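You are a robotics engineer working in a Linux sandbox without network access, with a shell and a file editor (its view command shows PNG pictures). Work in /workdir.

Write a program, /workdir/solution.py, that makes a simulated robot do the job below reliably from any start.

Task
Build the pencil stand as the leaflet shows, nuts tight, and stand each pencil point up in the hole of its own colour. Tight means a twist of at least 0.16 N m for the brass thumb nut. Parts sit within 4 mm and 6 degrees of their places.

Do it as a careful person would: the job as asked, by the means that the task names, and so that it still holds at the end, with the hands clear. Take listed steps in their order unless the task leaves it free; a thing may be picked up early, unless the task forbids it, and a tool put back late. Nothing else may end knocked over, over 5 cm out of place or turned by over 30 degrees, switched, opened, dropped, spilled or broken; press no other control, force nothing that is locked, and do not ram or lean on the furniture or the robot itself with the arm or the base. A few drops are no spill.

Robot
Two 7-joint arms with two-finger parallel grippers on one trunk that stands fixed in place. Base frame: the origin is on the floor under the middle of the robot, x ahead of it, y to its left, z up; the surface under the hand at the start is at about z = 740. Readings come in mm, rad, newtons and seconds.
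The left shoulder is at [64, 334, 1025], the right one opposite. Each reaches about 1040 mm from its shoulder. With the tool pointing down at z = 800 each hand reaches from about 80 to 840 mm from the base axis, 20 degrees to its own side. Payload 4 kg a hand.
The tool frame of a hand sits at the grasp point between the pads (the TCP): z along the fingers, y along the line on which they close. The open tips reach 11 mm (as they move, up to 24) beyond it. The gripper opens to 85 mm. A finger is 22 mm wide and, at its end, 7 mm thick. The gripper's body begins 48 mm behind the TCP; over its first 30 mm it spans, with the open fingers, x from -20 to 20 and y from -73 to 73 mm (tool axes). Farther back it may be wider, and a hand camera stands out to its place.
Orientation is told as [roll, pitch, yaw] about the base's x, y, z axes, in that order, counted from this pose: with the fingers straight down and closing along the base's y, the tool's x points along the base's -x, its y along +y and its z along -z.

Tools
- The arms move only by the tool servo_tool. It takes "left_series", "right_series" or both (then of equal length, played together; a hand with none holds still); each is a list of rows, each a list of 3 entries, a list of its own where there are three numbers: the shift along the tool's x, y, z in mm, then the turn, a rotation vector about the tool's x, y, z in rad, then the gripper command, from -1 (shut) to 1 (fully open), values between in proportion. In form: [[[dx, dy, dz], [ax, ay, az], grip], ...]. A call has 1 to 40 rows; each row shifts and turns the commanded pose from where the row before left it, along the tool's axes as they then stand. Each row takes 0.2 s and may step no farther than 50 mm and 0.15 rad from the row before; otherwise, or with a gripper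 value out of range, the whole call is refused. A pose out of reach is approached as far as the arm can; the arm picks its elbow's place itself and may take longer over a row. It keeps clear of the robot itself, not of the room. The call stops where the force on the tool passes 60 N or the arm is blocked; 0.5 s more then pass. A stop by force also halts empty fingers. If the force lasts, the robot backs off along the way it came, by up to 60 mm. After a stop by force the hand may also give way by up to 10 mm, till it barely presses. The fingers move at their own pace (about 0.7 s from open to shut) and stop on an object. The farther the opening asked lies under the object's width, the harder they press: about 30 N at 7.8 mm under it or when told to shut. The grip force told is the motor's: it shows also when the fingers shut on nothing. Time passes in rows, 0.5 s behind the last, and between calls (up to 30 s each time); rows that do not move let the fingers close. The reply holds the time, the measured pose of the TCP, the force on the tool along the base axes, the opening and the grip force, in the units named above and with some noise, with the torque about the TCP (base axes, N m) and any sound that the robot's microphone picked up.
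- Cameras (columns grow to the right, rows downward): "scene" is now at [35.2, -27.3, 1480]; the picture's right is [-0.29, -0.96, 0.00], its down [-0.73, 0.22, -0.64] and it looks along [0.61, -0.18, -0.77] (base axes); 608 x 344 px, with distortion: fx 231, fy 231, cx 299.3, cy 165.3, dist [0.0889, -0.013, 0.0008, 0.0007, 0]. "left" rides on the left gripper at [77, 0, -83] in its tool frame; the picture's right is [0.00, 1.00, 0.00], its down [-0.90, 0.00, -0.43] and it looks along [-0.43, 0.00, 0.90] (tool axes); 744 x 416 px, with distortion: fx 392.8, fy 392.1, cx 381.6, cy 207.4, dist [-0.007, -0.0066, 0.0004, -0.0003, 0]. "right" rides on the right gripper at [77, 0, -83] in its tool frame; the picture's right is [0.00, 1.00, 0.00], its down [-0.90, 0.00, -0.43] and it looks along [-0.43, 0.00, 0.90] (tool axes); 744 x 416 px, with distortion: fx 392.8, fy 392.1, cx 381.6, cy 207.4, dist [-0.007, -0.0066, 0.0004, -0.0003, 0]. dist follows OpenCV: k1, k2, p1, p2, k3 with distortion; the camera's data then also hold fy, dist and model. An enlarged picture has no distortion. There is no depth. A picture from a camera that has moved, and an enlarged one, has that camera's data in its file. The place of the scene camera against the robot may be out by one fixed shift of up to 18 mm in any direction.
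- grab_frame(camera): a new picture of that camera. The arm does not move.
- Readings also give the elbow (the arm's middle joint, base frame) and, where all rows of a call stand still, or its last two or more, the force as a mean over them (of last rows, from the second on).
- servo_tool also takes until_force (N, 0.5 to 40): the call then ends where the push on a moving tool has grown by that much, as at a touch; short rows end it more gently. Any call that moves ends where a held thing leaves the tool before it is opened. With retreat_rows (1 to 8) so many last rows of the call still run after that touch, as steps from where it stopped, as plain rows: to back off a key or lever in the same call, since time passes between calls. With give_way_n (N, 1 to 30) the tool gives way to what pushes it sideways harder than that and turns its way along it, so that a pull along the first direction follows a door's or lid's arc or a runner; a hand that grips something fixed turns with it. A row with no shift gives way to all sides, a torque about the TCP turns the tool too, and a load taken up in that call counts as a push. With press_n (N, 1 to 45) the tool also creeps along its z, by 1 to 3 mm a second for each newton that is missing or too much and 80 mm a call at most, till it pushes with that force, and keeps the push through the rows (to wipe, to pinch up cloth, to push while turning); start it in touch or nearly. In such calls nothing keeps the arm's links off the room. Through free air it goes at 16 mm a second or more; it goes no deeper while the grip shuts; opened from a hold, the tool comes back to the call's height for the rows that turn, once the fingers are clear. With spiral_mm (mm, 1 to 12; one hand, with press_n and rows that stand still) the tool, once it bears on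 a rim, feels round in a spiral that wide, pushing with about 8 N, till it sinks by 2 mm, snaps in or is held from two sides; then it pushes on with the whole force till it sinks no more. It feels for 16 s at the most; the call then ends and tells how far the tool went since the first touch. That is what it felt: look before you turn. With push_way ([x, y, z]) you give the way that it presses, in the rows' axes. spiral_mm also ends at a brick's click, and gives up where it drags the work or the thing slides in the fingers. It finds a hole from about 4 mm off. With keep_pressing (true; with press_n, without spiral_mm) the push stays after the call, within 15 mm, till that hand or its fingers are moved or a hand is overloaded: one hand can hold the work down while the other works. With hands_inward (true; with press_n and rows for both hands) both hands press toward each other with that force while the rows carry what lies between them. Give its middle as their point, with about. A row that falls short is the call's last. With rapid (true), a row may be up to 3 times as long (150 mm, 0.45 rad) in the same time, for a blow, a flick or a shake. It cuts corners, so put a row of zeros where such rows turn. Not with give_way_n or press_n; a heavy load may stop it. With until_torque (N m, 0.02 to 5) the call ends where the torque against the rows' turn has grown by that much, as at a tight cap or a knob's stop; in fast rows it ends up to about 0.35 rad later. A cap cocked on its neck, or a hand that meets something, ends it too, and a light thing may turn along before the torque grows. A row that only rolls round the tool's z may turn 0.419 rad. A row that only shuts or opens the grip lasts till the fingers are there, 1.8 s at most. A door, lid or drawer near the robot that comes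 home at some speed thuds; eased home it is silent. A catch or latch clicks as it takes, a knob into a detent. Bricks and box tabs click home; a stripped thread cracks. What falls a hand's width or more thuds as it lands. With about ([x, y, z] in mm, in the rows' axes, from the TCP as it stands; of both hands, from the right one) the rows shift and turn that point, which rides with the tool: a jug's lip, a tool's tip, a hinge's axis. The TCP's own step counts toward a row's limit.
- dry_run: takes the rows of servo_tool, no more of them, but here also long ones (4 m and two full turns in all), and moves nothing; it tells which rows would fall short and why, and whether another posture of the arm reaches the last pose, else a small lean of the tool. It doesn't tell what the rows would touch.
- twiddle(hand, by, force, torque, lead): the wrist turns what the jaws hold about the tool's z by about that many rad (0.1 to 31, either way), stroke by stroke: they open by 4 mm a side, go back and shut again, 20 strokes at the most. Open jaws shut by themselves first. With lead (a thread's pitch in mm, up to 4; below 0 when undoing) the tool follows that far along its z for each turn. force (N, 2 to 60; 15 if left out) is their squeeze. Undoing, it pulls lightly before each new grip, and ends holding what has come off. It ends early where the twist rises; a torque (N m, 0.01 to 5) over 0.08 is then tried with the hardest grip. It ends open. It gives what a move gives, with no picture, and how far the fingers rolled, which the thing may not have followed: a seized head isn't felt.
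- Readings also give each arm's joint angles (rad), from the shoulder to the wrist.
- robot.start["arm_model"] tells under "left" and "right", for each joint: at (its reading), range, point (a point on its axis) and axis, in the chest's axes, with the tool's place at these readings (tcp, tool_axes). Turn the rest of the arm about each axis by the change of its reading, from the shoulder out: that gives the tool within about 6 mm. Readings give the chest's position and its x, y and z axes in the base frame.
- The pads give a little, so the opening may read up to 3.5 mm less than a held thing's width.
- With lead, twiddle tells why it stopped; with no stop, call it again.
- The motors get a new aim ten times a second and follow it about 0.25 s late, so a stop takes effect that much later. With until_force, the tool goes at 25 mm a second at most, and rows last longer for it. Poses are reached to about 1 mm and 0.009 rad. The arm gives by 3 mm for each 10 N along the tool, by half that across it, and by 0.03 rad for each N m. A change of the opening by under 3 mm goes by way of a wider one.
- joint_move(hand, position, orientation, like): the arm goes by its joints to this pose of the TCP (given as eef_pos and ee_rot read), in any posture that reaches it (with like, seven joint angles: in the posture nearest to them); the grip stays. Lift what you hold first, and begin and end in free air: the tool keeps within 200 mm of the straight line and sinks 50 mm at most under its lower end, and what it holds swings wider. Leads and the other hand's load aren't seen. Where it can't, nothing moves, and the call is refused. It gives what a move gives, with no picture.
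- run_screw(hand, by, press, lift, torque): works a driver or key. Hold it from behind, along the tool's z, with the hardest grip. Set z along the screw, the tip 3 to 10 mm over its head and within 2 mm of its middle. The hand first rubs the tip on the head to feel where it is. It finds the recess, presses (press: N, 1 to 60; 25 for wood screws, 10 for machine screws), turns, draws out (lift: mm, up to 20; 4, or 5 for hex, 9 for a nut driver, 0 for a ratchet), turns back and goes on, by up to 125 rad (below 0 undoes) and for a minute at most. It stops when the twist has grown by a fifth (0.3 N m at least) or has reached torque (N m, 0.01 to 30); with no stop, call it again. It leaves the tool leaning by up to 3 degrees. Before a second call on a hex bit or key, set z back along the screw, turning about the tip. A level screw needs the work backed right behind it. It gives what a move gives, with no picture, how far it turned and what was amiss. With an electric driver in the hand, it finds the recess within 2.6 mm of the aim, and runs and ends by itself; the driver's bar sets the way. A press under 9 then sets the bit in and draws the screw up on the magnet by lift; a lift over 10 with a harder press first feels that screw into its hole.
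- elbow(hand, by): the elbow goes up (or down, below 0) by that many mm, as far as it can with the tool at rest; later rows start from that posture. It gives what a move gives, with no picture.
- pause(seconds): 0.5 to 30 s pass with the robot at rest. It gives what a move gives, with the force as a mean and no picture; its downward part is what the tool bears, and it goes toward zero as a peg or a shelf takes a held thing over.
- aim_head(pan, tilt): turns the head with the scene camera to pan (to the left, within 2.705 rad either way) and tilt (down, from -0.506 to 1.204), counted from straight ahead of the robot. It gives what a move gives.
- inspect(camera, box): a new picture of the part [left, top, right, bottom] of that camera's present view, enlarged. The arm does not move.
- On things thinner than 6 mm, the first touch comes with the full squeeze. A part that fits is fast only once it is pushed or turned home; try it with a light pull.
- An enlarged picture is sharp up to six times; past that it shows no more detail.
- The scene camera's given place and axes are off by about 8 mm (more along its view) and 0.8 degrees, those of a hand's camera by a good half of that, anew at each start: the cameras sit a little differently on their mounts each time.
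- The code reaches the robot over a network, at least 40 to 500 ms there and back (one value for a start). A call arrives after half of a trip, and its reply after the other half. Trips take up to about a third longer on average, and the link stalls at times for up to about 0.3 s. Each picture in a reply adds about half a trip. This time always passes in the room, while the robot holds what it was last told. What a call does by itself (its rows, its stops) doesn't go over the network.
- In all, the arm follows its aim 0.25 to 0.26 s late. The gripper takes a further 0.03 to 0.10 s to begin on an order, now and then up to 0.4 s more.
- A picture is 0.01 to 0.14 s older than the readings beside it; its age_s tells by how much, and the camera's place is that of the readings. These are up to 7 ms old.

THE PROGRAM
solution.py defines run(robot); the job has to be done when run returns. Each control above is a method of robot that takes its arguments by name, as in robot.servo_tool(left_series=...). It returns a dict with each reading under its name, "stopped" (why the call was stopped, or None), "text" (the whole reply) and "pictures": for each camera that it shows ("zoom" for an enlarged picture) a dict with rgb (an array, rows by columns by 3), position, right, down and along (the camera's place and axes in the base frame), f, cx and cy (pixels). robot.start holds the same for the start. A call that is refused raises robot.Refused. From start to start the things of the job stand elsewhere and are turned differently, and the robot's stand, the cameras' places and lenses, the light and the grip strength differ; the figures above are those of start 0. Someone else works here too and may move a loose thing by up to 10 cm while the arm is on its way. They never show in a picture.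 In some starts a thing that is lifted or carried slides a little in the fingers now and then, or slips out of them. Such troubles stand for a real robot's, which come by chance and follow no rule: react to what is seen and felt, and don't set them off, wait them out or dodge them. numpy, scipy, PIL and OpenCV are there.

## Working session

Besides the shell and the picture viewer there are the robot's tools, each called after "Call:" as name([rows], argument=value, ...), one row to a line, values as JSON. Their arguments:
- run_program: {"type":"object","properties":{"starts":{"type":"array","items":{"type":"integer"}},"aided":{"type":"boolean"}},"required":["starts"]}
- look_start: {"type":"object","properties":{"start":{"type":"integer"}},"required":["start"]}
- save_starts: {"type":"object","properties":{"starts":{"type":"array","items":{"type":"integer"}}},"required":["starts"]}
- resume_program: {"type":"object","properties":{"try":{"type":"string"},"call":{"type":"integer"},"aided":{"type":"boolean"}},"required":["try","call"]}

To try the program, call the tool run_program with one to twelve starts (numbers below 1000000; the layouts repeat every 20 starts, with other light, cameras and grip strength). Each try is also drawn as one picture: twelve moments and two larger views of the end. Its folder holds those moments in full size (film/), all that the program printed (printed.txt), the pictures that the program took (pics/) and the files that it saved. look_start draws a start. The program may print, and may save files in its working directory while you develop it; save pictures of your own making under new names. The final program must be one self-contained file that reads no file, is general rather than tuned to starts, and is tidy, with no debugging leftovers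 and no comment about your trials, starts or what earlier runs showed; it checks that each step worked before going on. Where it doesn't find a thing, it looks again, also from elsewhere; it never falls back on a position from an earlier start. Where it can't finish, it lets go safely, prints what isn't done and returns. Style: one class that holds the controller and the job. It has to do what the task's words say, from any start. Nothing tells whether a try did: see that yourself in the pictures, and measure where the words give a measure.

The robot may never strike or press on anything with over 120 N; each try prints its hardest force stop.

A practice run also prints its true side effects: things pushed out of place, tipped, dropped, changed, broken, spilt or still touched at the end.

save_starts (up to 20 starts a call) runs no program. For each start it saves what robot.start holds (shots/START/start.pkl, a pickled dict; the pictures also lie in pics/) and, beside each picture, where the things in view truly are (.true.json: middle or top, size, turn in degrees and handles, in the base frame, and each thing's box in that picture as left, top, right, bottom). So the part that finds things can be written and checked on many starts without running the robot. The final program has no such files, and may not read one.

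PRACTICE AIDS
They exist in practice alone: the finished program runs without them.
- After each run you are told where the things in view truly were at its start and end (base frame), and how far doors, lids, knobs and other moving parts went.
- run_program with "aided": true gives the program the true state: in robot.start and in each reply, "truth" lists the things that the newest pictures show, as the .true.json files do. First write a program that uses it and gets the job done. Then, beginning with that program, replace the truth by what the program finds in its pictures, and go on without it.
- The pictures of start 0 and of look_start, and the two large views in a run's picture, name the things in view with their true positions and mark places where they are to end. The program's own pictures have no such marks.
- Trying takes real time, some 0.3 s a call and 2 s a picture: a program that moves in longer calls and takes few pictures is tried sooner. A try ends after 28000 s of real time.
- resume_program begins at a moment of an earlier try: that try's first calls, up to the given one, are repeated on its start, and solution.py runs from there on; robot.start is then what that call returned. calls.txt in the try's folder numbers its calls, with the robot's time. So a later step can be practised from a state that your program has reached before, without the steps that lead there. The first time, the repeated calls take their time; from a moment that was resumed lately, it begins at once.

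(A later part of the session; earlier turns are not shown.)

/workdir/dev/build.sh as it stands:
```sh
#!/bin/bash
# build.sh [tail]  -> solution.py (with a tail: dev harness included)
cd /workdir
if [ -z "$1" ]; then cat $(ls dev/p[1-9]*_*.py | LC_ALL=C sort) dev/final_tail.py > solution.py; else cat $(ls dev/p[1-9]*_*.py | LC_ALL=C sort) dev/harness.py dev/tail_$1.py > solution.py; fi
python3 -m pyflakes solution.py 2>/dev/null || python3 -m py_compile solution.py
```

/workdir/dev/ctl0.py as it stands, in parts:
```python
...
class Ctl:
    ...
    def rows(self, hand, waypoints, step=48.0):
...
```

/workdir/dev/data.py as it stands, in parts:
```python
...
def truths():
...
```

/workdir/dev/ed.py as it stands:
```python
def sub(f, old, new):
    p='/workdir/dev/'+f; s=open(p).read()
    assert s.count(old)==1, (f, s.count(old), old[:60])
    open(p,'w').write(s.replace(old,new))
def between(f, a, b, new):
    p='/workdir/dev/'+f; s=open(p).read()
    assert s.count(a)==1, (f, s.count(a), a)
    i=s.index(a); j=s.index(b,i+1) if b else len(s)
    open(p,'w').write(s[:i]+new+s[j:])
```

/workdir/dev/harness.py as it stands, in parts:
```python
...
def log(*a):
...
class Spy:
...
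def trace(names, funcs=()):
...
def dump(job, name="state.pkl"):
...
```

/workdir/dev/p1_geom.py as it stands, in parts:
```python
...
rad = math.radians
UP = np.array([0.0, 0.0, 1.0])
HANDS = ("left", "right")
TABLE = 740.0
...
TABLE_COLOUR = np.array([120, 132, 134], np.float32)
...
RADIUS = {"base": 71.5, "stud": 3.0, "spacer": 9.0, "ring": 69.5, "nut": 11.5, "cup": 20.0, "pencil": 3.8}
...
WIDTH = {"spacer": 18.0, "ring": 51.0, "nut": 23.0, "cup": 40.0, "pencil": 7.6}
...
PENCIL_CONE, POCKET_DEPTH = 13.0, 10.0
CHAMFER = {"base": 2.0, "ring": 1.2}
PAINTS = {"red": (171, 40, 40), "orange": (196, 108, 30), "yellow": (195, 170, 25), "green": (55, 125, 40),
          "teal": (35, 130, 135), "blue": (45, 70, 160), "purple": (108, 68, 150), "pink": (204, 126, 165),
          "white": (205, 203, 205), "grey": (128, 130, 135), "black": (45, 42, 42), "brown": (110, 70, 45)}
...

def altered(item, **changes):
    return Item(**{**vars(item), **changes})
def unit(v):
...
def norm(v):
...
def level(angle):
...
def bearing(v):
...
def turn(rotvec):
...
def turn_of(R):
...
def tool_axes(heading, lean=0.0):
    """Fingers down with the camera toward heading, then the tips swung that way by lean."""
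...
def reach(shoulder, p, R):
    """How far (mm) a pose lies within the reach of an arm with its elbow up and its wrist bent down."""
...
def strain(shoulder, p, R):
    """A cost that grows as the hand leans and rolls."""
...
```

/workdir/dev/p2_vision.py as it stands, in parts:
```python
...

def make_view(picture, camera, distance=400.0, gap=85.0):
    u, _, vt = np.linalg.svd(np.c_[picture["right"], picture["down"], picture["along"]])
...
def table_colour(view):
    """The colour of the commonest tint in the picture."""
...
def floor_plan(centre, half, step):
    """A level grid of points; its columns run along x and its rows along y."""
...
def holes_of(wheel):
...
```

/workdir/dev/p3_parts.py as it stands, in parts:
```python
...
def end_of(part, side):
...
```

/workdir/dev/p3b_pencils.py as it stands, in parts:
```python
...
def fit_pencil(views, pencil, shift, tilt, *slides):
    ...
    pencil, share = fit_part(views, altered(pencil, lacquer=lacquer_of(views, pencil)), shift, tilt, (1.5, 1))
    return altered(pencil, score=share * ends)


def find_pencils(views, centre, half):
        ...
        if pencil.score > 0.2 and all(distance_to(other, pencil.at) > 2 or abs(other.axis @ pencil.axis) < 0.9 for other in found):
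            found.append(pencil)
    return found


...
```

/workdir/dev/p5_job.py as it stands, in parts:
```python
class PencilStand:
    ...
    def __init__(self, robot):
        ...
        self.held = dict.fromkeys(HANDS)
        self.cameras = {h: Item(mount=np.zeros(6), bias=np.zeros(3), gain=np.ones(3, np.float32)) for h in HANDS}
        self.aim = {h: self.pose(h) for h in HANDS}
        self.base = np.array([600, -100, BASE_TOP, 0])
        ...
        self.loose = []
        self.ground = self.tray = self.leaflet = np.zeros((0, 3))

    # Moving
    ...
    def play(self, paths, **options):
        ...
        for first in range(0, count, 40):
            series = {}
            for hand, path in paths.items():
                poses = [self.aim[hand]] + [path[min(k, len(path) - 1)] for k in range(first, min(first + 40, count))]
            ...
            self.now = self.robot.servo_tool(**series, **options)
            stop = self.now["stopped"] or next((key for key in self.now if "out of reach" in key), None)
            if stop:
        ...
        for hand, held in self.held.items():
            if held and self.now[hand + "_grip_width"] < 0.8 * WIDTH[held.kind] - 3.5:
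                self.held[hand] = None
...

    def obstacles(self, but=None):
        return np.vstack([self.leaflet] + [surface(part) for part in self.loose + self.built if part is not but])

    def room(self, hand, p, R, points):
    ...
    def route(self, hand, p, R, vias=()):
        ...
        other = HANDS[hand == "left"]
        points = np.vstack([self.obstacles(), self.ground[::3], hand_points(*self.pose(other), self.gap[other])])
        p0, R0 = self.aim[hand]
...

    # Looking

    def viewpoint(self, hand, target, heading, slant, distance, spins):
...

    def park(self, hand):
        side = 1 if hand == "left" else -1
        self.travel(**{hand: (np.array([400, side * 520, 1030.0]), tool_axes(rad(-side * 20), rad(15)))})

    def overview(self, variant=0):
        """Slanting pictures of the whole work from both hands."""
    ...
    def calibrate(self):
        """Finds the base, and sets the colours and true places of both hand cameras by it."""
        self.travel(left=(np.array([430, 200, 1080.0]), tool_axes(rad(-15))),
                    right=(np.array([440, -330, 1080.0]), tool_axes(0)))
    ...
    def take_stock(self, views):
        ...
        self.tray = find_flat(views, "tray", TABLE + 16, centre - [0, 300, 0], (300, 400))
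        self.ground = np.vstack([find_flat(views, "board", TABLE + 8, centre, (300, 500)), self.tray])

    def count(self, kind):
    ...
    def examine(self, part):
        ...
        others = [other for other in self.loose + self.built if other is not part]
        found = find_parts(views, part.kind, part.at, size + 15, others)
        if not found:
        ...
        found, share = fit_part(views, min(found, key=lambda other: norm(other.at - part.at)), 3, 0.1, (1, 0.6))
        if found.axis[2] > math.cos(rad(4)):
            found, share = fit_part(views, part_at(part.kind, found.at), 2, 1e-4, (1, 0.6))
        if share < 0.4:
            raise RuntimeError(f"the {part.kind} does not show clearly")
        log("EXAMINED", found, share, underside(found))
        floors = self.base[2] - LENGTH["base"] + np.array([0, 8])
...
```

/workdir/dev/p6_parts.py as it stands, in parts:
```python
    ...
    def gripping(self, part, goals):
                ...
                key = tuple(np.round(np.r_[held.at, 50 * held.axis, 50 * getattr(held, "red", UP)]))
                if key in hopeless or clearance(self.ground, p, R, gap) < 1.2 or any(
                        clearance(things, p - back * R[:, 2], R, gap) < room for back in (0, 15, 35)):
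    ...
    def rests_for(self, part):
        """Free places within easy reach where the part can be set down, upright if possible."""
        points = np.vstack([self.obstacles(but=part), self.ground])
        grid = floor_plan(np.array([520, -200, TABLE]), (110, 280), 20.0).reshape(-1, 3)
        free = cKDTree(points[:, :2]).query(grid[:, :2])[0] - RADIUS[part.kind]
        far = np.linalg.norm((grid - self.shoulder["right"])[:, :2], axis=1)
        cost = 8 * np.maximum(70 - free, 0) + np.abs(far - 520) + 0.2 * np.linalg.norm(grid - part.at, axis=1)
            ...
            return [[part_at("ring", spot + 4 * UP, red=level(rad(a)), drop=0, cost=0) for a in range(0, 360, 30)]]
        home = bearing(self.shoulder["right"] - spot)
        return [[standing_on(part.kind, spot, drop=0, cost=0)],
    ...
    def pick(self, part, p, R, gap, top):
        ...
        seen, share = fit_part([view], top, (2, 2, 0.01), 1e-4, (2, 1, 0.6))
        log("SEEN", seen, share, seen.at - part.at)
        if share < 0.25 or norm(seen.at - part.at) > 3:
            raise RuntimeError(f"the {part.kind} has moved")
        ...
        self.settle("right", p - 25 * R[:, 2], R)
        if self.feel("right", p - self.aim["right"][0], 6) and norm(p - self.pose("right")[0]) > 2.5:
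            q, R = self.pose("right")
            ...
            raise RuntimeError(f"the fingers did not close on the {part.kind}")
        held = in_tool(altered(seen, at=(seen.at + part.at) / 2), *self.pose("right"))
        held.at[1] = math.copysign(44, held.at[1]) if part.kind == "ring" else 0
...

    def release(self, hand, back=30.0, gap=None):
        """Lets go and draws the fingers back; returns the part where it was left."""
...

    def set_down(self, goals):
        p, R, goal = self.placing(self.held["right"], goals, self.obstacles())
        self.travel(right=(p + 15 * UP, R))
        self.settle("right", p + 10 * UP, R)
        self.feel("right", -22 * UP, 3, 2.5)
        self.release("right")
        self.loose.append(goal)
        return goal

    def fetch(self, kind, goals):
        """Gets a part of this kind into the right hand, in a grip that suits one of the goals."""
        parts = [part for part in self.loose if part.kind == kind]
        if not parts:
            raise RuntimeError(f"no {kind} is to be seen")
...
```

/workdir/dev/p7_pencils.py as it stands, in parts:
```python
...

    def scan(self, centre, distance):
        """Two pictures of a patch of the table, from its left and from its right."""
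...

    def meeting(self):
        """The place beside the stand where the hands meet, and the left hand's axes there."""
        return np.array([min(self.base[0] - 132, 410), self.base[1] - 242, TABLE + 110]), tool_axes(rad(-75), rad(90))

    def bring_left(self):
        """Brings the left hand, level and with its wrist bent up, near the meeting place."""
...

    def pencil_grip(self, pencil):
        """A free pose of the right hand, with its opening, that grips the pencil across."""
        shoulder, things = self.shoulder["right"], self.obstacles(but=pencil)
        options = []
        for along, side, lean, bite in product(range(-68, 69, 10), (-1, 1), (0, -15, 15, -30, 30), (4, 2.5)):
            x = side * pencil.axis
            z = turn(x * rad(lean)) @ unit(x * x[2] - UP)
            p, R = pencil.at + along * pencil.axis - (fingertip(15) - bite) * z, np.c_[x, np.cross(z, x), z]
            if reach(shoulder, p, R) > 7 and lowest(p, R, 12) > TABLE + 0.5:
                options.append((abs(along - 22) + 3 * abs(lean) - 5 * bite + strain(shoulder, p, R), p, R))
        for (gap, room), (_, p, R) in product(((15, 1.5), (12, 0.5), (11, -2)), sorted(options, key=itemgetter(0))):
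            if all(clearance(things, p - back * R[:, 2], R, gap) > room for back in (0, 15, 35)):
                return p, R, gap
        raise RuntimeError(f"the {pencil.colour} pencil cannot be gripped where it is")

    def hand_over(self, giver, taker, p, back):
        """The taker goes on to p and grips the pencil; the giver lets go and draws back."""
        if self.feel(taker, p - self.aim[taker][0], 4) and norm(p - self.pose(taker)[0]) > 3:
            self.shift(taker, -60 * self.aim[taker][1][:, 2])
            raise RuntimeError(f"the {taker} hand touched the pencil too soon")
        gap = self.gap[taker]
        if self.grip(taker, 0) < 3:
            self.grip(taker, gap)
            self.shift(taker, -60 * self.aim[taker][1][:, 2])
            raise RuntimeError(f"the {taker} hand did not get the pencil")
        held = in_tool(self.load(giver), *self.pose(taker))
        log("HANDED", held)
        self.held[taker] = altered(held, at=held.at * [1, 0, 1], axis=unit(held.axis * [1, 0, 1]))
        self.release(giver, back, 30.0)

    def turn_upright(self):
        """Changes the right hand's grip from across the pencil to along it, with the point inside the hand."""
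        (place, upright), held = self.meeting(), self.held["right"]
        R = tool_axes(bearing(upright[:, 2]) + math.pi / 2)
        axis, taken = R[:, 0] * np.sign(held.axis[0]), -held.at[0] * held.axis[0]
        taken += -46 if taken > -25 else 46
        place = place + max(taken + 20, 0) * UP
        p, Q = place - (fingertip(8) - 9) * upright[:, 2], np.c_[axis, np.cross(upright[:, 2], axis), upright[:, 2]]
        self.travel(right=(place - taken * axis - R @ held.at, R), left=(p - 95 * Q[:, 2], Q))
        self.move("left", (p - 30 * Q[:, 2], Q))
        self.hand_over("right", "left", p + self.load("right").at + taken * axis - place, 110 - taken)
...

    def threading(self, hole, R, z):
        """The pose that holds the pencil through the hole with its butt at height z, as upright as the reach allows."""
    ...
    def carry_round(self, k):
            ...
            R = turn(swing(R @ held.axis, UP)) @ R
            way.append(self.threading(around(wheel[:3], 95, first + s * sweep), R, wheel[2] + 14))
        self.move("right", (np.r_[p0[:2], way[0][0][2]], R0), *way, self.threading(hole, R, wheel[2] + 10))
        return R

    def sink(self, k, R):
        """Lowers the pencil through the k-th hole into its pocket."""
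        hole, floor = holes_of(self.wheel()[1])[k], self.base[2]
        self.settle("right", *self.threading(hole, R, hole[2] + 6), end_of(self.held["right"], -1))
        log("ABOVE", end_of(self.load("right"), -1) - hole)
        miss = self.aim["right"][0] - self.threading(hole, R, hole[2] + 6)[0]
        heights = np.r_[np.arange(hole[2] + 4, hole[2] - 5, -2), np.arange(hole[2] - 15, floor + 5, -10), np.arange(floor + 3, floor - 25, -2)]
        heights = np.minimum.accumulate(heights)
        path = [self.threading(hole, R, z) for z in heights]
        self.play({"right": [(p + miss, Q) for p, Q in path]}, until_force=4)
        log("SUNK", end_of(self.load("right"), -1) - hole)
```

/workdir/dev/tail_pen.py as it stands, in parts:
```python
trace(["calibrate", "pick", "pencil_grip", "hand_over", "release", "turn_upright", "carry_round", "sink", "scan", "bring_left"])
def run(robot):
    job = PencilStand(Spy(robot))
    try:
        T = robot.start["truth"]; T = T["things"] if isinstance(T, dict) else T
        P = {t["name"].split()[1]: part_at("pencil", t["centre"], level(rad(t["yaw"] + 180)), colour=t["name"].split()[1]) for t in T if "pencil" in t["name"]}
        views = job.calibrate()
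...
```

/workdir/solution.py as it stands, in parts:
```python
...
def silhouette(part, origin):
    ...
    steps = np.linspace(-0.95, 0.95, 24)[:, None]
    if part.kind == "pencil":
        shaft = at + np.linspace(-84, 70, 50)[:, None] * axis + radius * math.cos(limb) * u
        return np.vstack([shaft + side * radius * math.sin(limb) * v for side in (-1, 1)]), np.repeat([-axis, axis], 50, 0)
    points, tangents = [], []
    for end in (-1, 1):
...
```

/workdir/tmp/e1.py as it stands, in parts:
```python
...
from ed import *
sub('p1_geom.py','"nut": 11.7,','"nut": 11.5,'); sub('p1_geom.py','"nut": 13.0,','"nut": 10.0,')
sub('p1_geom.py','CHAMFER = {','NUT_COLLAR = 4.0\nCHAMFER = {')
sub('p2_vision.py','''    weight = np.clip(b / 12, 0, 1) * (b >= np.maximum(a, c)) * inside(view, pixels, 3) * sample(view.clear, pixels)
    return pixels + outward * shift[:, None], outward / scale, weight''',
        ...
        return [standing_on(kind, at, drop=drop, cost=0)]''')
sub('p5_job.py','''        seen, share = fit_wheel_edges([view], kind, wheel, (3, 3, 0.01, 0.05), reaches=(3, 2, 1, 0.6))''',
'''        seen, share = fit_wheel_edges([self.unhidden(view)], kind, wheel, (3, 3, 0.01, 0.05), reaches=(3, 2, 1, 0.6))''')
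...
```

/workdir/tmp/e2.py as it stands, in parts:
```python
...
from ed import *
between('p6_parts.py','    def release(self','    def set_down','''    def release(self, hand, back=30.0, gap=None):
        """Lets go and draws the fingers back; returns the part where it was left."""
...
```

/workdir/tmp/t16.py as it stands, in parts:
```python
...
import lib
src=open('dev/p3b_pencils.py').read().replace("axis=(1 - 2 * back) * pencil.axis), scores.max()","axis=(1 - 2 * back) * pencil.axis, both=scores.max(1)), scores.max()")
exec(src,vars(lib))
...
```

View /workdir/tmp/m.png

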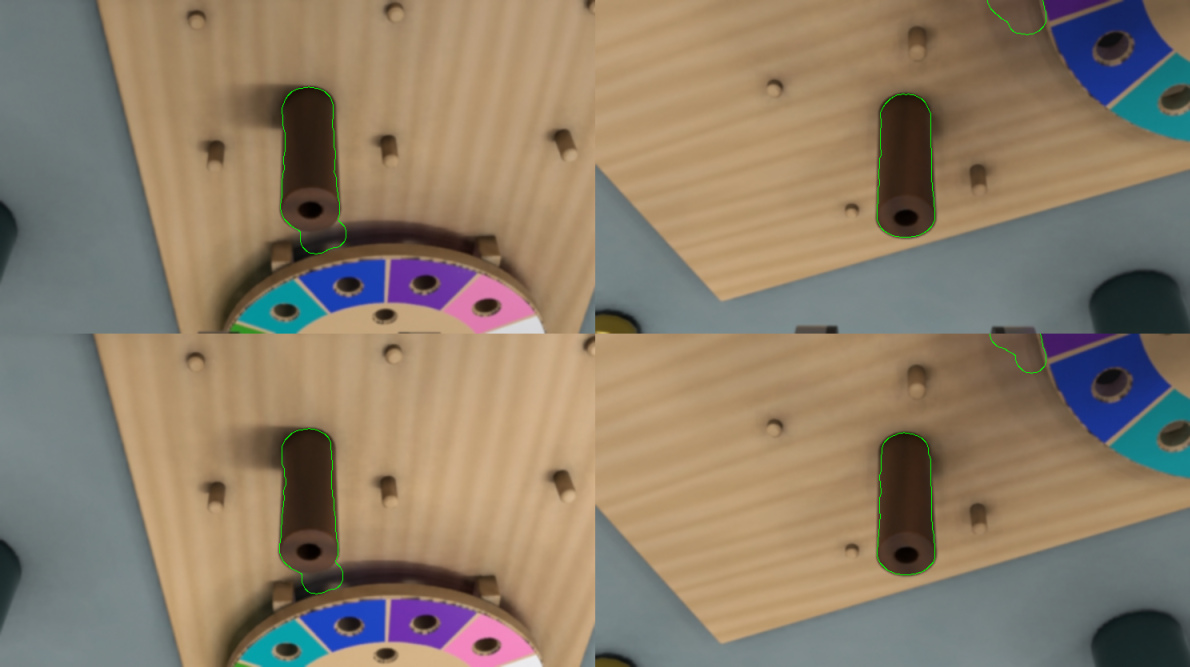

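```bash
cd /workdir; cp -r dev tmp/dev_c4; python3 - <<'E'
import sys; sys.path.insert(0,'/workdir/dev')
from ed import *
sub('p1_geom.py','''CHAMFER = {''','''STEPS = [(kind, k) for kind, count in (("base", 1), ("spacer", 3), ("ring", 1), ("nut", 3), ("cup", 1), ("pencil", 12))
         for k in range(count)]
CHAMFER = {''')
sub('p3b_pencils.py','''    return altered(pencil, score=share * ends)
''','''    return altered(pencil, score=share * ends * (ends > 0.55 or not looks_like("tray", pencil.lacquer)))


def at_rest(pencil):
    """A nearly level pencil, laid exactly on the table, the board or the tray's ribs, whichever is nearest."""
    height = min(TABLE + np.array([3.8, 11.8, 20.0]), key=lambda z: abs(pencil.at[2] - 1.5 - z))
    if abs(pencil.axis[2]) > 0.035 or abs(pencil.at[2] - 1.5 - height) > 3.5:
        return pencil
    return altered(pencil, at=np.r_[pencil.at[:2], height], axis=level(bearing(pencil.axis)))
''')
sub('p3b_pencils.py','''            found.append(pencil)
    return found
''','''            found.append(at_rest(pencil))
    return found
''')
f='p5_job.py'
sub(f,'''        self.cameras = {h: Item(mount=np.zeros(6), bias=np.zeros(3), gain=np.ones(3, np.float32)) for h in HANDS}
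        self.aim''','''        self.cameras = {h: plain_camera() for h in HANDS}
        self.aim''')
sub('p2_vision.py','''def make_view(''','''def plain_camera():
    return Item(mount=np.zeros(6), bias=np.zeros(3), gain=np.ones(3, np.float32))


def make_view(''')
sub(f,'''        self.ground = self.tray = self.leaflet = np.zeros((0, 3))
''','''        self.board = self.tray = self.leaflet = self.felt = np.zeros((0, 3))
''')
between(f,'''            series = {}
            for hand, path''','''            stop = self.now["stopped"]''','''            poses = {hand: [self.aim[hand]] + [path[min(k, len(path) - 1)] for k in range(first, min(first + 40, count))]
                     for hand, path in paths.items()}
            self.now = self.robot.servo_tool(**options, **{hand + "_series": [
                [(R.T @ (q - p)).round(3).tolist(), turn_of(R.T @ Q).round(6).tolist(), self.gap[hand] / 42.5 - 1]
                for (p, R), (q, Q) in zip(rows, rows[1:])] for hand, rows in poses.items()})
            self.aim.update({hand: rows[-1] for hand, rows in poses.items()})
''')
sub(f,'''    def obstacles(self, but=None):
        return np.vstack([self.leaflet] + [surface(part) for part in self.loose + self.built if part is not but])
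''','''    def withdraw(self, hand, gap, back=30.0):
        """Opens the fingers to gap and draws them back."""
        self.held[hand] = None
        self.grip(hand, gap)
        self.shift(hand, -back * self.aim[hand][1][:, 2], min(back / 2, 40))

    def obstacles(self, but=None):
        return np.vstack([self.leaflet, self.felt] + [surface(part) for part in self.loose + self.built if part is not but])

    def ground(self):
        return np.vstack([self.board, self.tray])
''')
sub(f,'self.ground[::3]','self.ground()[::3]')
sub(f,'''    # Looking
''','''    def swing_to(self, hand, p, R, joints):
        """Lifts the hand high, and takes it by its joints to the pose, in a posture near these angles."""
        p0, R0 = self.aim[hand]
        back = p0 - 50 * R0[:, 2]
        self.play({hand: self.steps(hand, [(back, R0), (np.r_[back[:2], max(back[2], 1100)], R0)])})
        angles = Rotation.from_matrix(R @ np.diag([-1.0, 1.0, -1.0])).as_euler("xyz")
        self.now = self.robot.joint_move(hand=hand, position=p.tolist(), orientation=angles.tolist(), like=joints)
        self.aim[hand] = self.pose(hand)

    def park(self, hand):
        """Takes the hand aside, with its elbow up and its wrist bent down."""
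        side, joints = 1 if hand == "left" else -1, self.now[hand + "_joint angles"]
        p, R = np.array([420, side * 520, 1080.0]), tool_axes(rad(-side * 20), rad(15))
        if joints[1] < 0 or joints[5] < 0:
            self.swing_to(hand, p, R, [-0.5, 0.3, 0, 1.6, 0, 1.1, 0])
        else:
            self.travel(**{hand: (p, R)})

    # Looking
''')
between(f,'''    def park(self, hand):
        side = 1 if''','''    def overview''','')
sub(f,'''        self.travel(left=(np.array([430, 200, 1080.0])''','''        self.cameras = {h: plain_camera() for h in HANDS}
        self.travel(left=(np.array([430, 200, 1080.0])''')
sub(f,'''        self.ground = np.vstack([find_flat(views, "board", TABLE + 8, centre, (300, 500)), self.tray])
''','''        self.board = find_flat(views, "board", TABLE + 8, centre, (300, 500))
''')
between(f,'''        found = find_parts(views, part.kind, part.at''','''        if found.axis[2] > math''','''        guesses = find_parts(views, part.kind, part.at, size + 15, others)
        guesses = sorted(guesses, key=lambda other: norm(other.at - part.at))[:1] + [part]
        found, share = max((fit_part(views, guess, 3, 0.1, (2, 1, 0.6)) for guess in guesses),
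                           key=lambda fit: fit[1] + 0.1 * (fit[0].axis @ guesses[0].axis > 0))
''')
sub(f,'''        if share < 0.4:
            raise RuntimeError(f"the {part.kind} does not show clearly")''','''        if share < 0.4 or max(filled(view, found) for view in views) < 0.3:
            raise RuntimeError(f"the {part.kind} is not where it was")''')
sub(f,'''log("EXAMINED", found, share, underside(found))''','''log("EXAMINED", found, share, underside(found), [filled(view, found) for view in views])''')
f='p6_parts.py'
sub(f,'clearance(self.ground, p, R, gap)','clearance(self.ground(), p, R, gap)')
between(f,'''        points = np.vstack([self.obstacles(but=part), self.ground])''','''        far = np''','''        points = np.vstack([self.obstacles(but=part), self.ground()])
        grid = floor_plan(np.array([490, -240, TABLE]), (140, 320), 20.0).reshape(-1, 3)
        free = cKDTree(points[:, :2]).query(grid[:, :2])[0] - (75 if part.kind == "pencil" else RADIUS[part.kind])
''')
sub(f,'''        home = bearing(self.shoulder''','''        if part.kind == "pencil":
            return [[part_at("pencil", spot + (10 + 88 * rise) * UP, level(rad(a)) + rise * UP, drop=0, cost=100 * rise)
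                     for a in range(0, 360, 30) for rise in (0, 0.55)]]
        home = bearing(self.shoulder''')
between(f,'''        if self.feel("right", p - self.aim["right"][0], 6)''','''        held = in_tool(altered''','''        if self.feel("right", p - self.aim["right"][0], 6) and norm(p - self.pose("right")[0]) > (4.8 if part.kind == "pencil" else 2.5):
            q, R = self.pose("right")
            self.felt = np.vstack([self.felt] + [q + R @ [x, side * (gap / 2 + 4), fingertip(gap)] for x in (-6, 6) for side in (-1, 1)])
            self.withdraw("right", gap)
            raise RuntimeError(f"a finger touched something beside the {part.kind}")
        if not -4 < self.grip("right", 0) - WIDTH[part.kind] < 2:
            self.withdraw("right", gap)
            raise RuntimeError(f"the fingers did not close on the {part.kind}")
''')
sub(f,'''        log("SEEN", seen, share, seen.at - part.at)
''','''        log("SEEN", seen, share, seen.at - part.at, *([colour_gap(lacquer_of([view], seen), part.lacquer, 0.15), fit_ends([view], altered(seen, lacquer=lacquer_of([view], seen)), 20)] if part.kind == "pencil" else []))
''')
between(f,'''    def release(self, hand''','''    def fetch(''','''    def set_down(self, goals):
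        way = self.placing(self.held["right"], goals, self.obstacles())
        if not way:
            raise RuntimeError(f"the {self.held['right'].kind} cannot be set down in this grip")
        p, R, goal = way
        self.travel(right=(p + 15 * UP, R))
        self.settle("right", p + 10 * UP, R)
        self.feel("right", -22 * UP, 3, 2.5)
        self.withdraw("right", WIDTH[goal.kind] + 8)
        self.loose.append(goal)
        return goal

''')
between(f,'''            self.release("right")
        self.built.append(goal)''',None,'''            self.withdraw("right", WIDTH[kind] + 8)
        self.built.append(goal)
        self.check_stand()
''')
f='p7_pencils.py'
between(f,'''    def scan(self''','''    def meeting(''','''    def scan(self, centre, distance, swerve=0):
        """Two pictures of a patch of the table, from its left and from its right, at the same brightness."""
        views, heading = [], np.clip(90 + (520 - centre[0]) / 4, 60, 130)
        for side in (1, -1):
            self.travel(right=self.viewpoint("right", centre - [15, 0, 0], rad(side * heading + swerve), 22, distance, [side * heading]))
            views.append(self.look("right", centre))
            views[-1].image *= np.clip(TABLE_COLOUR.mean() / (table_colour(views[-1]) * views[-1].camera.gain).mean(), 0.75, 1.3)
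        return views

    def survey_tray(self, colours, swerve):
        """Finds the tray, and lists the pencils of these colours that lie in it."""
        centre = self.tray.mean(0) if len(self.tray) else self.base[:3] - [0, 300, 10]
        self.tray = find_flat(self.scan(centre, 460, swerve), "tray", TABLE + 16, centre, 330)
        if len(self.tray):
            centre = self.tray.mean(0)
            found = find_pencils(self.scan(centre, 340, swerve), centre, np.ptp(self.tray, axis=0)[:2] / 2 + 40)
            self.loose = name_pencils(found, colours, self.loose)
            log("TRAY", centre, np.ptp(self.tray, axis=0), found, self.loose)

    def search_table(self, colour, near, swerve):
        """Looks the table over, patch by patch, for the pencil of this colour."""
        patches = [np.array([x, y, TABLE]) for x in (370, 560, 720) for y in (-620, -400, -180, 40)]
        for centre in sorted(patches, key=lambda centre: norm(centre - near)):
            try:
                views = self.scan(centre, 440, swerve)
            except RuntimeError:
                self.park("right")
                continue
            found = [p for p in find_pencils(views, centre, 200) if all(distance_to(q, p.at) > 4 for q in self.loose + self.built)]
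            log("PATCH", centre, found)
            for pencil in name_pencils(found, [colour], []):
                heading = math.degrees(bearing(pencil.axis) - bearing(pencil.at - self.shoulder["right"]))
                views = self.look_from("right", pencil.at, 105, (heading + 90, 25, 290), (heading - 90, 25, 290))
                pencil = at_rest(fit_pencil(views, pencil, 4, 0.04, 20))
                log("CLOSE", pencil)
                if pencil.score > 0.3:
                    self.loose.append(pencil)
                    return pencil
        raise RuntimeError(f"the {colour} pencil is not to be seen")

    def locate(self, k, trial):
        """The k-th pencil; after a trouble it is looked for anew."""
        colours, swerve, near = list(PAINTS)[k:], (0, 0, 20, -20)[trial % 4], self.pose("right")[0]
        self.loose = [part for part in self.loose if hasattr(part, "colour")]
        if trial or all(pencil.colour != colours[0] for pencil in self.loose):
            self.park("left")
            self.survey_tray(colours, swerve)
        return next((p for p in self.loose if p.colour == colours[0]), None) or self.search_table(colours[0], near, swerve)

''')
between(f,'''    def bring_left(self''','''    def threading(''','''    def pencil_grip(self, pencil):
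        """A free pose of the right hand, with its opening, that grips the pencil across."""
        shoulder, things, ground = self.shoulder["right"], self.obstacles(but=pencil), self.ground()
        options = []
        for along, side, lean in product(range(-70, 71, 10), (-1, 1), (0, -15, 15, -30, 30)):
            x, pinch = side * pencil.axis, pencil.at + along * pencil.axis
            z = turn(x * rad(lean)) @ unit(x * x[2] - UP)
            p, R = pinch - (fingertip(15) - 7) * z, np.c_[x, np.cross(z, x), z]
            if reach(shoulder, p, R) > 7 and lowest(p - 4 * z, R, 12) > TABLE - 1.5:
                cramped = clearance(ground[ground[:, 2] > pinch[2] - 3], p, R, 15) < 2
                options.append((abs(along - 8) + 3 * abs(lean) + 150 * cramped + strain(shoulder, p, R), p, R))
        for (gap, room), (_, p, R) in product(((15, 1.5), (12, 0.5), (11, -2)), sorted(options, key=itemgetter(0))):
            if all(clearance(things, p - back * R[:, 2], R, gap) > room for back in (0, 15, 35)):
                return p, R, gap
        raise RuntimeError(f"the {pencil.colour} pencil cannot be gripped where it is")

    def hand_over(self, giver, taker, p, back):
        """The taker goes on to p and grips the pencil; the giver lets go and draws back."""
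        if self.feel(taker, p - self.aim[taker][0], 4) and norm(p - self.pose(taker)[0]) > 3:
            self.withdraw(taker, 44, 60)
            raise RuntimeError(f"the {taker} hand touched the pencil too soon")
        pencil, kept, self.held[giver] = self.load(giver), self.held[giver], None
        if self.grip(taker, 0) < 3:
            self.held[giver] = kept
            self.withdraw(taker, 44, 60)
            raise RuntimeError(f"the {taker} hand did not get the pencil")
        held = in_tool(pencil, *self.pose(taker))
        log("HANDED", held)
        self.held[taker] = altered(held, at=held.at * [1, 0, 1], axis=unit(held.axis * [1, 0, 1]))
        self.withdraw(giver, 44, back)

    def turn_upright(self):
        """Changes the right hand's grip from across the pencil to along it, with the point inside the hand."""
        (place, upright, R), held = self.meeting(), self.held["right"]
        ahead, self.gap["left"] = upright[:, 2], 44.0
        if self.pose("left")[1][2, 2] < -0.5:
            self.travel(right=(place + 100 * ahead, R))
            self.swing_to("left", place - 110 * ahead + 250 * UP, upright @ turn([0, -0.2, 0]), [1.1, 0.5, 0, 1.6, 0, -0.8, 0])
            self.travel(left=(place - 110 * ahead, upright))
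        axis, taken = R[:, 0] * np.sign(held.axis[0]), -held.at[0] * held.axis[0]
        taken += -46 if taken > -25 else 46
        place = place + max(taken + 20, 0) * UP
        p, Q = place - (fingertip(8) - 9) * ahead, np.c_[axis, np.cross(ahead, axis), ahead]
        self.travel(right=(place - taken * axis - R @ held.at, R), left=(p - 95 * ahead, Q))
        self.move("left", (p - 30 * ahead, Q))
        self.hand_over("right", "left", p + self.load("right").at + taken * axis - place, 110 - taken)
        self.move("left", (self.aim["left"][0], upright))
        pencil = self.load("left")
        p = pencil.at + 48 * pencil.axis + fingertip(8) * UP
        self.move("right", (p + 50 * UP, R))
        self.hand_over("left", "right", p, 95)

    def gauge(self):
        """Shows the pencil to the left hand's camera, and corrects its place in the right hand if it has slid."""
        (place, _, R), held = self.meeting(), self.held["right"]
        self.travel(right=(place - 30 * UP - R @ end_of(held, -1), R))
        seen, share = fit_in_jaws(self.look("left", place + 25 * UP, 80), held, *self.pose("right"))
        log("GAUGE", share, end_of(seen, -1) - end_of(held, -1), end_of(seen, 1) - end_of(held, 1))
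        if share > 0.8 and norm(end_of(seen, -1) - end_of(held, -1)) > 1.8:
            self.held["right"] = seen

''')
sub(f,'''        """The place beside the stand where the hands meet, and the left hand's axes there."""
        return np.array([min(self.base[0] - 132, 410), self.base[1] - 242, TABLE + 110]), tool_axes(rad(-75), rad(90))
''','''        """The place beside the stand where the hands meet, and the axes of the left and the right hand there."""
        place = np.array([min(self.base[0] - 132, 410), self.base[1] - 242, TABLE + 110])
        return place, tool_axes(rad(-75), rad(90)), tool_axes(rad(15))
''')
sub(f,'R, wheel[2] + 14))','R, wheel[2] + 17))')
sub(f,'R, wheel[2] + 10))','R, wheel[2] + 13))')
between(f,'''    def sink(self''',None,'''    def sink(self, k, R):
        """Lowers the pencil through the k-th hole; tells whether it came to stand in its pocket."""
        top, floor, butt = self.wheel()[1][2], self.base[2], end_of(self.held["right"], -1)
        heights = np.r_[np.arange(top + 4, top - 5, -2), np.linspace(top - 14, floor + 12, 5), np.arange(floor + 4, floor - 22, -2)]
        reached = top
        for nudge in ((0, 0, 0), (0, 0, 0), (1.8, 0, 0), (-1.8, 0, 0), (0, 1.8, 0), (0, -1.8, 0)):
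            hole, start = holes_of(self.wheel()[1])[k] + R @ nudge, min(reached, top) + 6
            p, Q = self.threading(hole, R, start)
            self.settle("right", p, Q, butt)
            log("ABOVE", end_of(self.load("right"), -1) - hole)
            miss = self.aim["right"][0] - p
            path = [self.threading(hole, R, z) for z in heights[heights < start]]
            touched = self.play({"right": [(p + miss, Q) for p, Q in path]}, until_force=4)
            reached = end_of(self.load("right"), -1)[2]
            log("SUNK", end_of(self.load("right"), -1) - hole)
            if touched and reached < floor - POCKET_DEPTH / 2 - 1:
                return True
        self.move("right", self.threading(hole, R, top + 30), stride=15.0)
        return False

    def stand(self, k, trial):
        """Stands the k-th pencil in its hole."""
        pencil = self.locate(k, trial)
        self.pick(pencil, *self.pencil_grip(pencil), pencil)
        self.turn_upright()
        for _ in range(3):
            self.gauge()
            R = self.carry_round(k)
            if self.check_stand() and self.sink(k, R):
                pocket = np.r_[holes_of(self.wheel()[1])[k][:2], self.base[2] - POCKET_DEPTH]
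                self.built.append(standing_on("pencil", pocket, colour=pencil.colour, lacquer=pencil.lacquer))
                self.withdraw("right", 16, 65)
                return
        raise RuntimeError(f"the {pencil.colour} pencil did not go into its pocket")
''')
open('/workdir/dev/p8_top.py','w').write('''
    # The whole job

    def put_down(self):
        """Sets what the hands hold on the table, and takes the left hand aside."""
        if self.held["left"]:
            self.park("right")
            p, R = self.aim["left"][0], self.meeting()[1] @ turn([0, 0, 0.5])
            self.move("left", (p, R), (p + (TABLE + 15 - lowest(p, R, 44)) * UP, R), stride=25.0)
            self.withdraw("left", 44)
        self.park("left")
        if self.held["right"]:
            self.set_down(sum(self.rests_for(self.load("right")), []))

    def attempt(self, kind, k, trial):
        if trial:
            self.put_down()
            self.gap["right"] = 85.0 if self.pose("right")[0][2] > 980 else self.gap["right"]
        if kind == "base":
            self.take_stock(self.calibrate())
        elif kind == "pencil" and self.count(kind) == k:
            self.stand(k, trial)
        elif self.count(kind) == k:
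            if trial:
                self.park("right")
                self.take_stock(self.overview(trial))
                log(self.loose)
                self.park("left")
            self.fit(kind, k)

    def persist(self, kind, k):
        """Takes one step of the leaflet, looking anew after each trouble; tells whether it is done."""
        self.felt = np.zeros((0, 3))
        for trial in range(6):
            try:
                self.attempt(kind, k, trial)
                return True
            except (RuntimeError, self.robot.Refused) as trouble:
                print(f"Trouble with {name_of(kind, k)}: {trouble}.")
        return False

    def look_over(self):
        """The pencils that do not show where they were stood."""
        views = self.look_from("right", self.base[:3] + 90 * UP, 110, (60, 55, 330), (-60, 55, 330), spins=[0])
        pencils = [part for part in self.built if part.kind == "pencil"]
        shares = [max(fit_part([view], pencil, 1, 0.01, (2, 1))[1] for view in views) for pencil in pencils]
        log("LOOK OVER", np.round(shares, 2).tolist())
        return [pencil for pencil, share in zip(pencils, shares) if share < 0.2]

    def build(self):
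        undone = list(STEPS)
        while undone and self.persist(*undone[0]):
            undone.pop(0)
        if undone:
            print("Not done: " + ", ".join(name_of(*step) for step in undone) + ".")
        for closing in (self.put_down, self.look_over, lambda: self.park("right")):
            try:
                closing()
            except (RuntimeError, self.robot.Refused) as trouble:
                print(f"Trouble at the end: {trouble}.")
''')
sub('p1_geom.py','''def altered(''','''def name_of(kind, k):
    return f"the {list(PAINTS)[k]} pencil" if kind == "pencil" else f"{kind} {k + 1}"


def altered(''')
open('/workdir/dev/final_tail.py','w').write('''

def run(robot):
    PencilStand(robot).build()
''')
open('/workdir/dev/tail_full.py','w').write('''
trace(["examine", "take_stock", "calibrate", "fit", "pick", "gripping", "set_down", "insert", "tighten", "pencil_grip", "hand_over", "turn_upright", "carry_round", "sink", "stand", "locate", "attempt", "put_down", "gauge"], ["find_parts"])
_persist = PencilStand.persist
def persist(self, kind, k):
    r = _persist(self, kind, k)
    dump(self, "state_%d.pkl" % self.robot.n)
    if (kind, k) == ("base", 0): log(self.loose)
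    return r
PencilStand.persist = persist
def run(robot):
    job = PencilStand(Spy(robot))
    try:
        job.build()
    except Exception:
        print(traceback.format_exc()); log(traceback.format_exc())
    dump(job); print(len(job.built), job.now["time"], job.robot.n)
''')
E
dev/build.sh full; grep -n "release\|self.ground\b[^(]" dev/p[5-8]*
```

```text
(no output)
```

```bash
cd /workdir; python3 - <<'E'
import sys; sys.path.insert(0,'/workdir/dev')
from ed import *
sub('p8_top.py','''            self.gap["right"] = 85.0 if self.pose("right")[0][2] > 980 else self.gap["right"]
''','')
sub('p8_top.py','''                self.park("right")
                self.take_stock''','''                self.park("right")
                self.gap["right"] = 85.0
                self.take_stock''')
sub('p7_pencils.py','''            views.append(self.look("right", centre))
''','''            if self.gap["right"] < 85:
                self.grip("right", 85.0)
            views.append(self.look("right", centre))
''')
sub('p5_job.py','''            if held and self.now[hand + "_grip_width"] < 0.8 * WIDTH[held.kind] - 3.5:''','''            if held and (self.now[hand + "_grip_width"] < 0.8 * WIDTH[held.kind] - 3.5
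                         or f"({hand} hand): the held thing left" in (stop or "")):''')
E
dev/build.sh full; cat tmp/t7.py | head -20; python3 - <<'E'
import sys; sys.path.insert(0,'/workdir/dev')
from data import *
T=truths(); print(T[3])
E
```

```text
import sys,time,re; sys.path.insert(0,'dev')
from lib import *
T=truths()
order='teal brown orange white green purple black red blue grey yellow pink'.split()
def true_pencils(n):
    P={t[0].split()[1]:part_at('pencil',t[1],level(rad(t[2]+180))) for t in T[n] if 'pencil' in t[0]}
    if 'brown' not in P and 'teal' in P and 'orange' in P: P['brown']=part_at('pencil',(P['teal'].at+P['orange'].at)/2,P['teal'].axis)
    if 'black' not in P and 'purple' in P and 'red' in P: P['black']=part_at('pencil',(P['purple'].at+P['red'].at)/2,-P['red'].axis)
    return P
if __name__=='__main__':
  cols={c:[] for c in order+['wood','tray']}; strips=[]
  for n in range(20):
    P=true_pencils(n); V=oldviews(n,'tray',make_view)
    if n==0: print([(eye(v).round(),sight(v)[:,2].round(2)) for v in V], {k:len(true_pencils(k)) for k in range(20)})
    for v in V:
        row=[]
        for c in order:
            if c not in P: continue
            p=P[c]; s=np.cross(UP,p.axis)
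            g=p.at+np.arange(-60,60)[:,None,None]*p.axis+np.arange(-2.5,3,1)[None,:,None]*s
[('stone stand base', array([ 507., -203.,  786.]), -177.0, '0'), ('walnut spacer', array([715., 103., 765.]), -39.0, '0'), ('walnut spacer', array([717., -19., 765.]), 72.0, '0'), ('walnut spacer', array([552.,  34., 773.]), 19.0, '0'), ('colour wheel ring', array([589., 155., 764.]), -19.0, '0'), ('teal brush cup', array([ 636., -140.,  782.]), -97.0, '0'), ('signal red pencil', array([ 596., -495.,  760.]), 179.0, '0'), ('bright orange pencil', array([ 600., -370.,  760.]), 179.0, '0'), ('canary yellow pencil', array([ 599., -570.,  760.]), -1.0, '0'), ('meadow green pencil', array([ 597., -420.,  760.]), 179.0, '0'), ('lake teal pencil', array([ 600., -320.,  760.]), 179.0, '0'), ('true blue pencil', array([ 600., -520.,  760.]), -1.0, '0'), ('royal purple pencil', array([ 597., -445.,  760.]), 179.0, '0'), ('lotus pink pencil', array([ 597., -595.,  760.]), 179.0, '0'), ('chalk white pencil', array([ 601., -395.,  760.]), 179.0, '0'), ('mist grey pencil', array([ 595., -545.,  760.]), 179.0, '0')]
```

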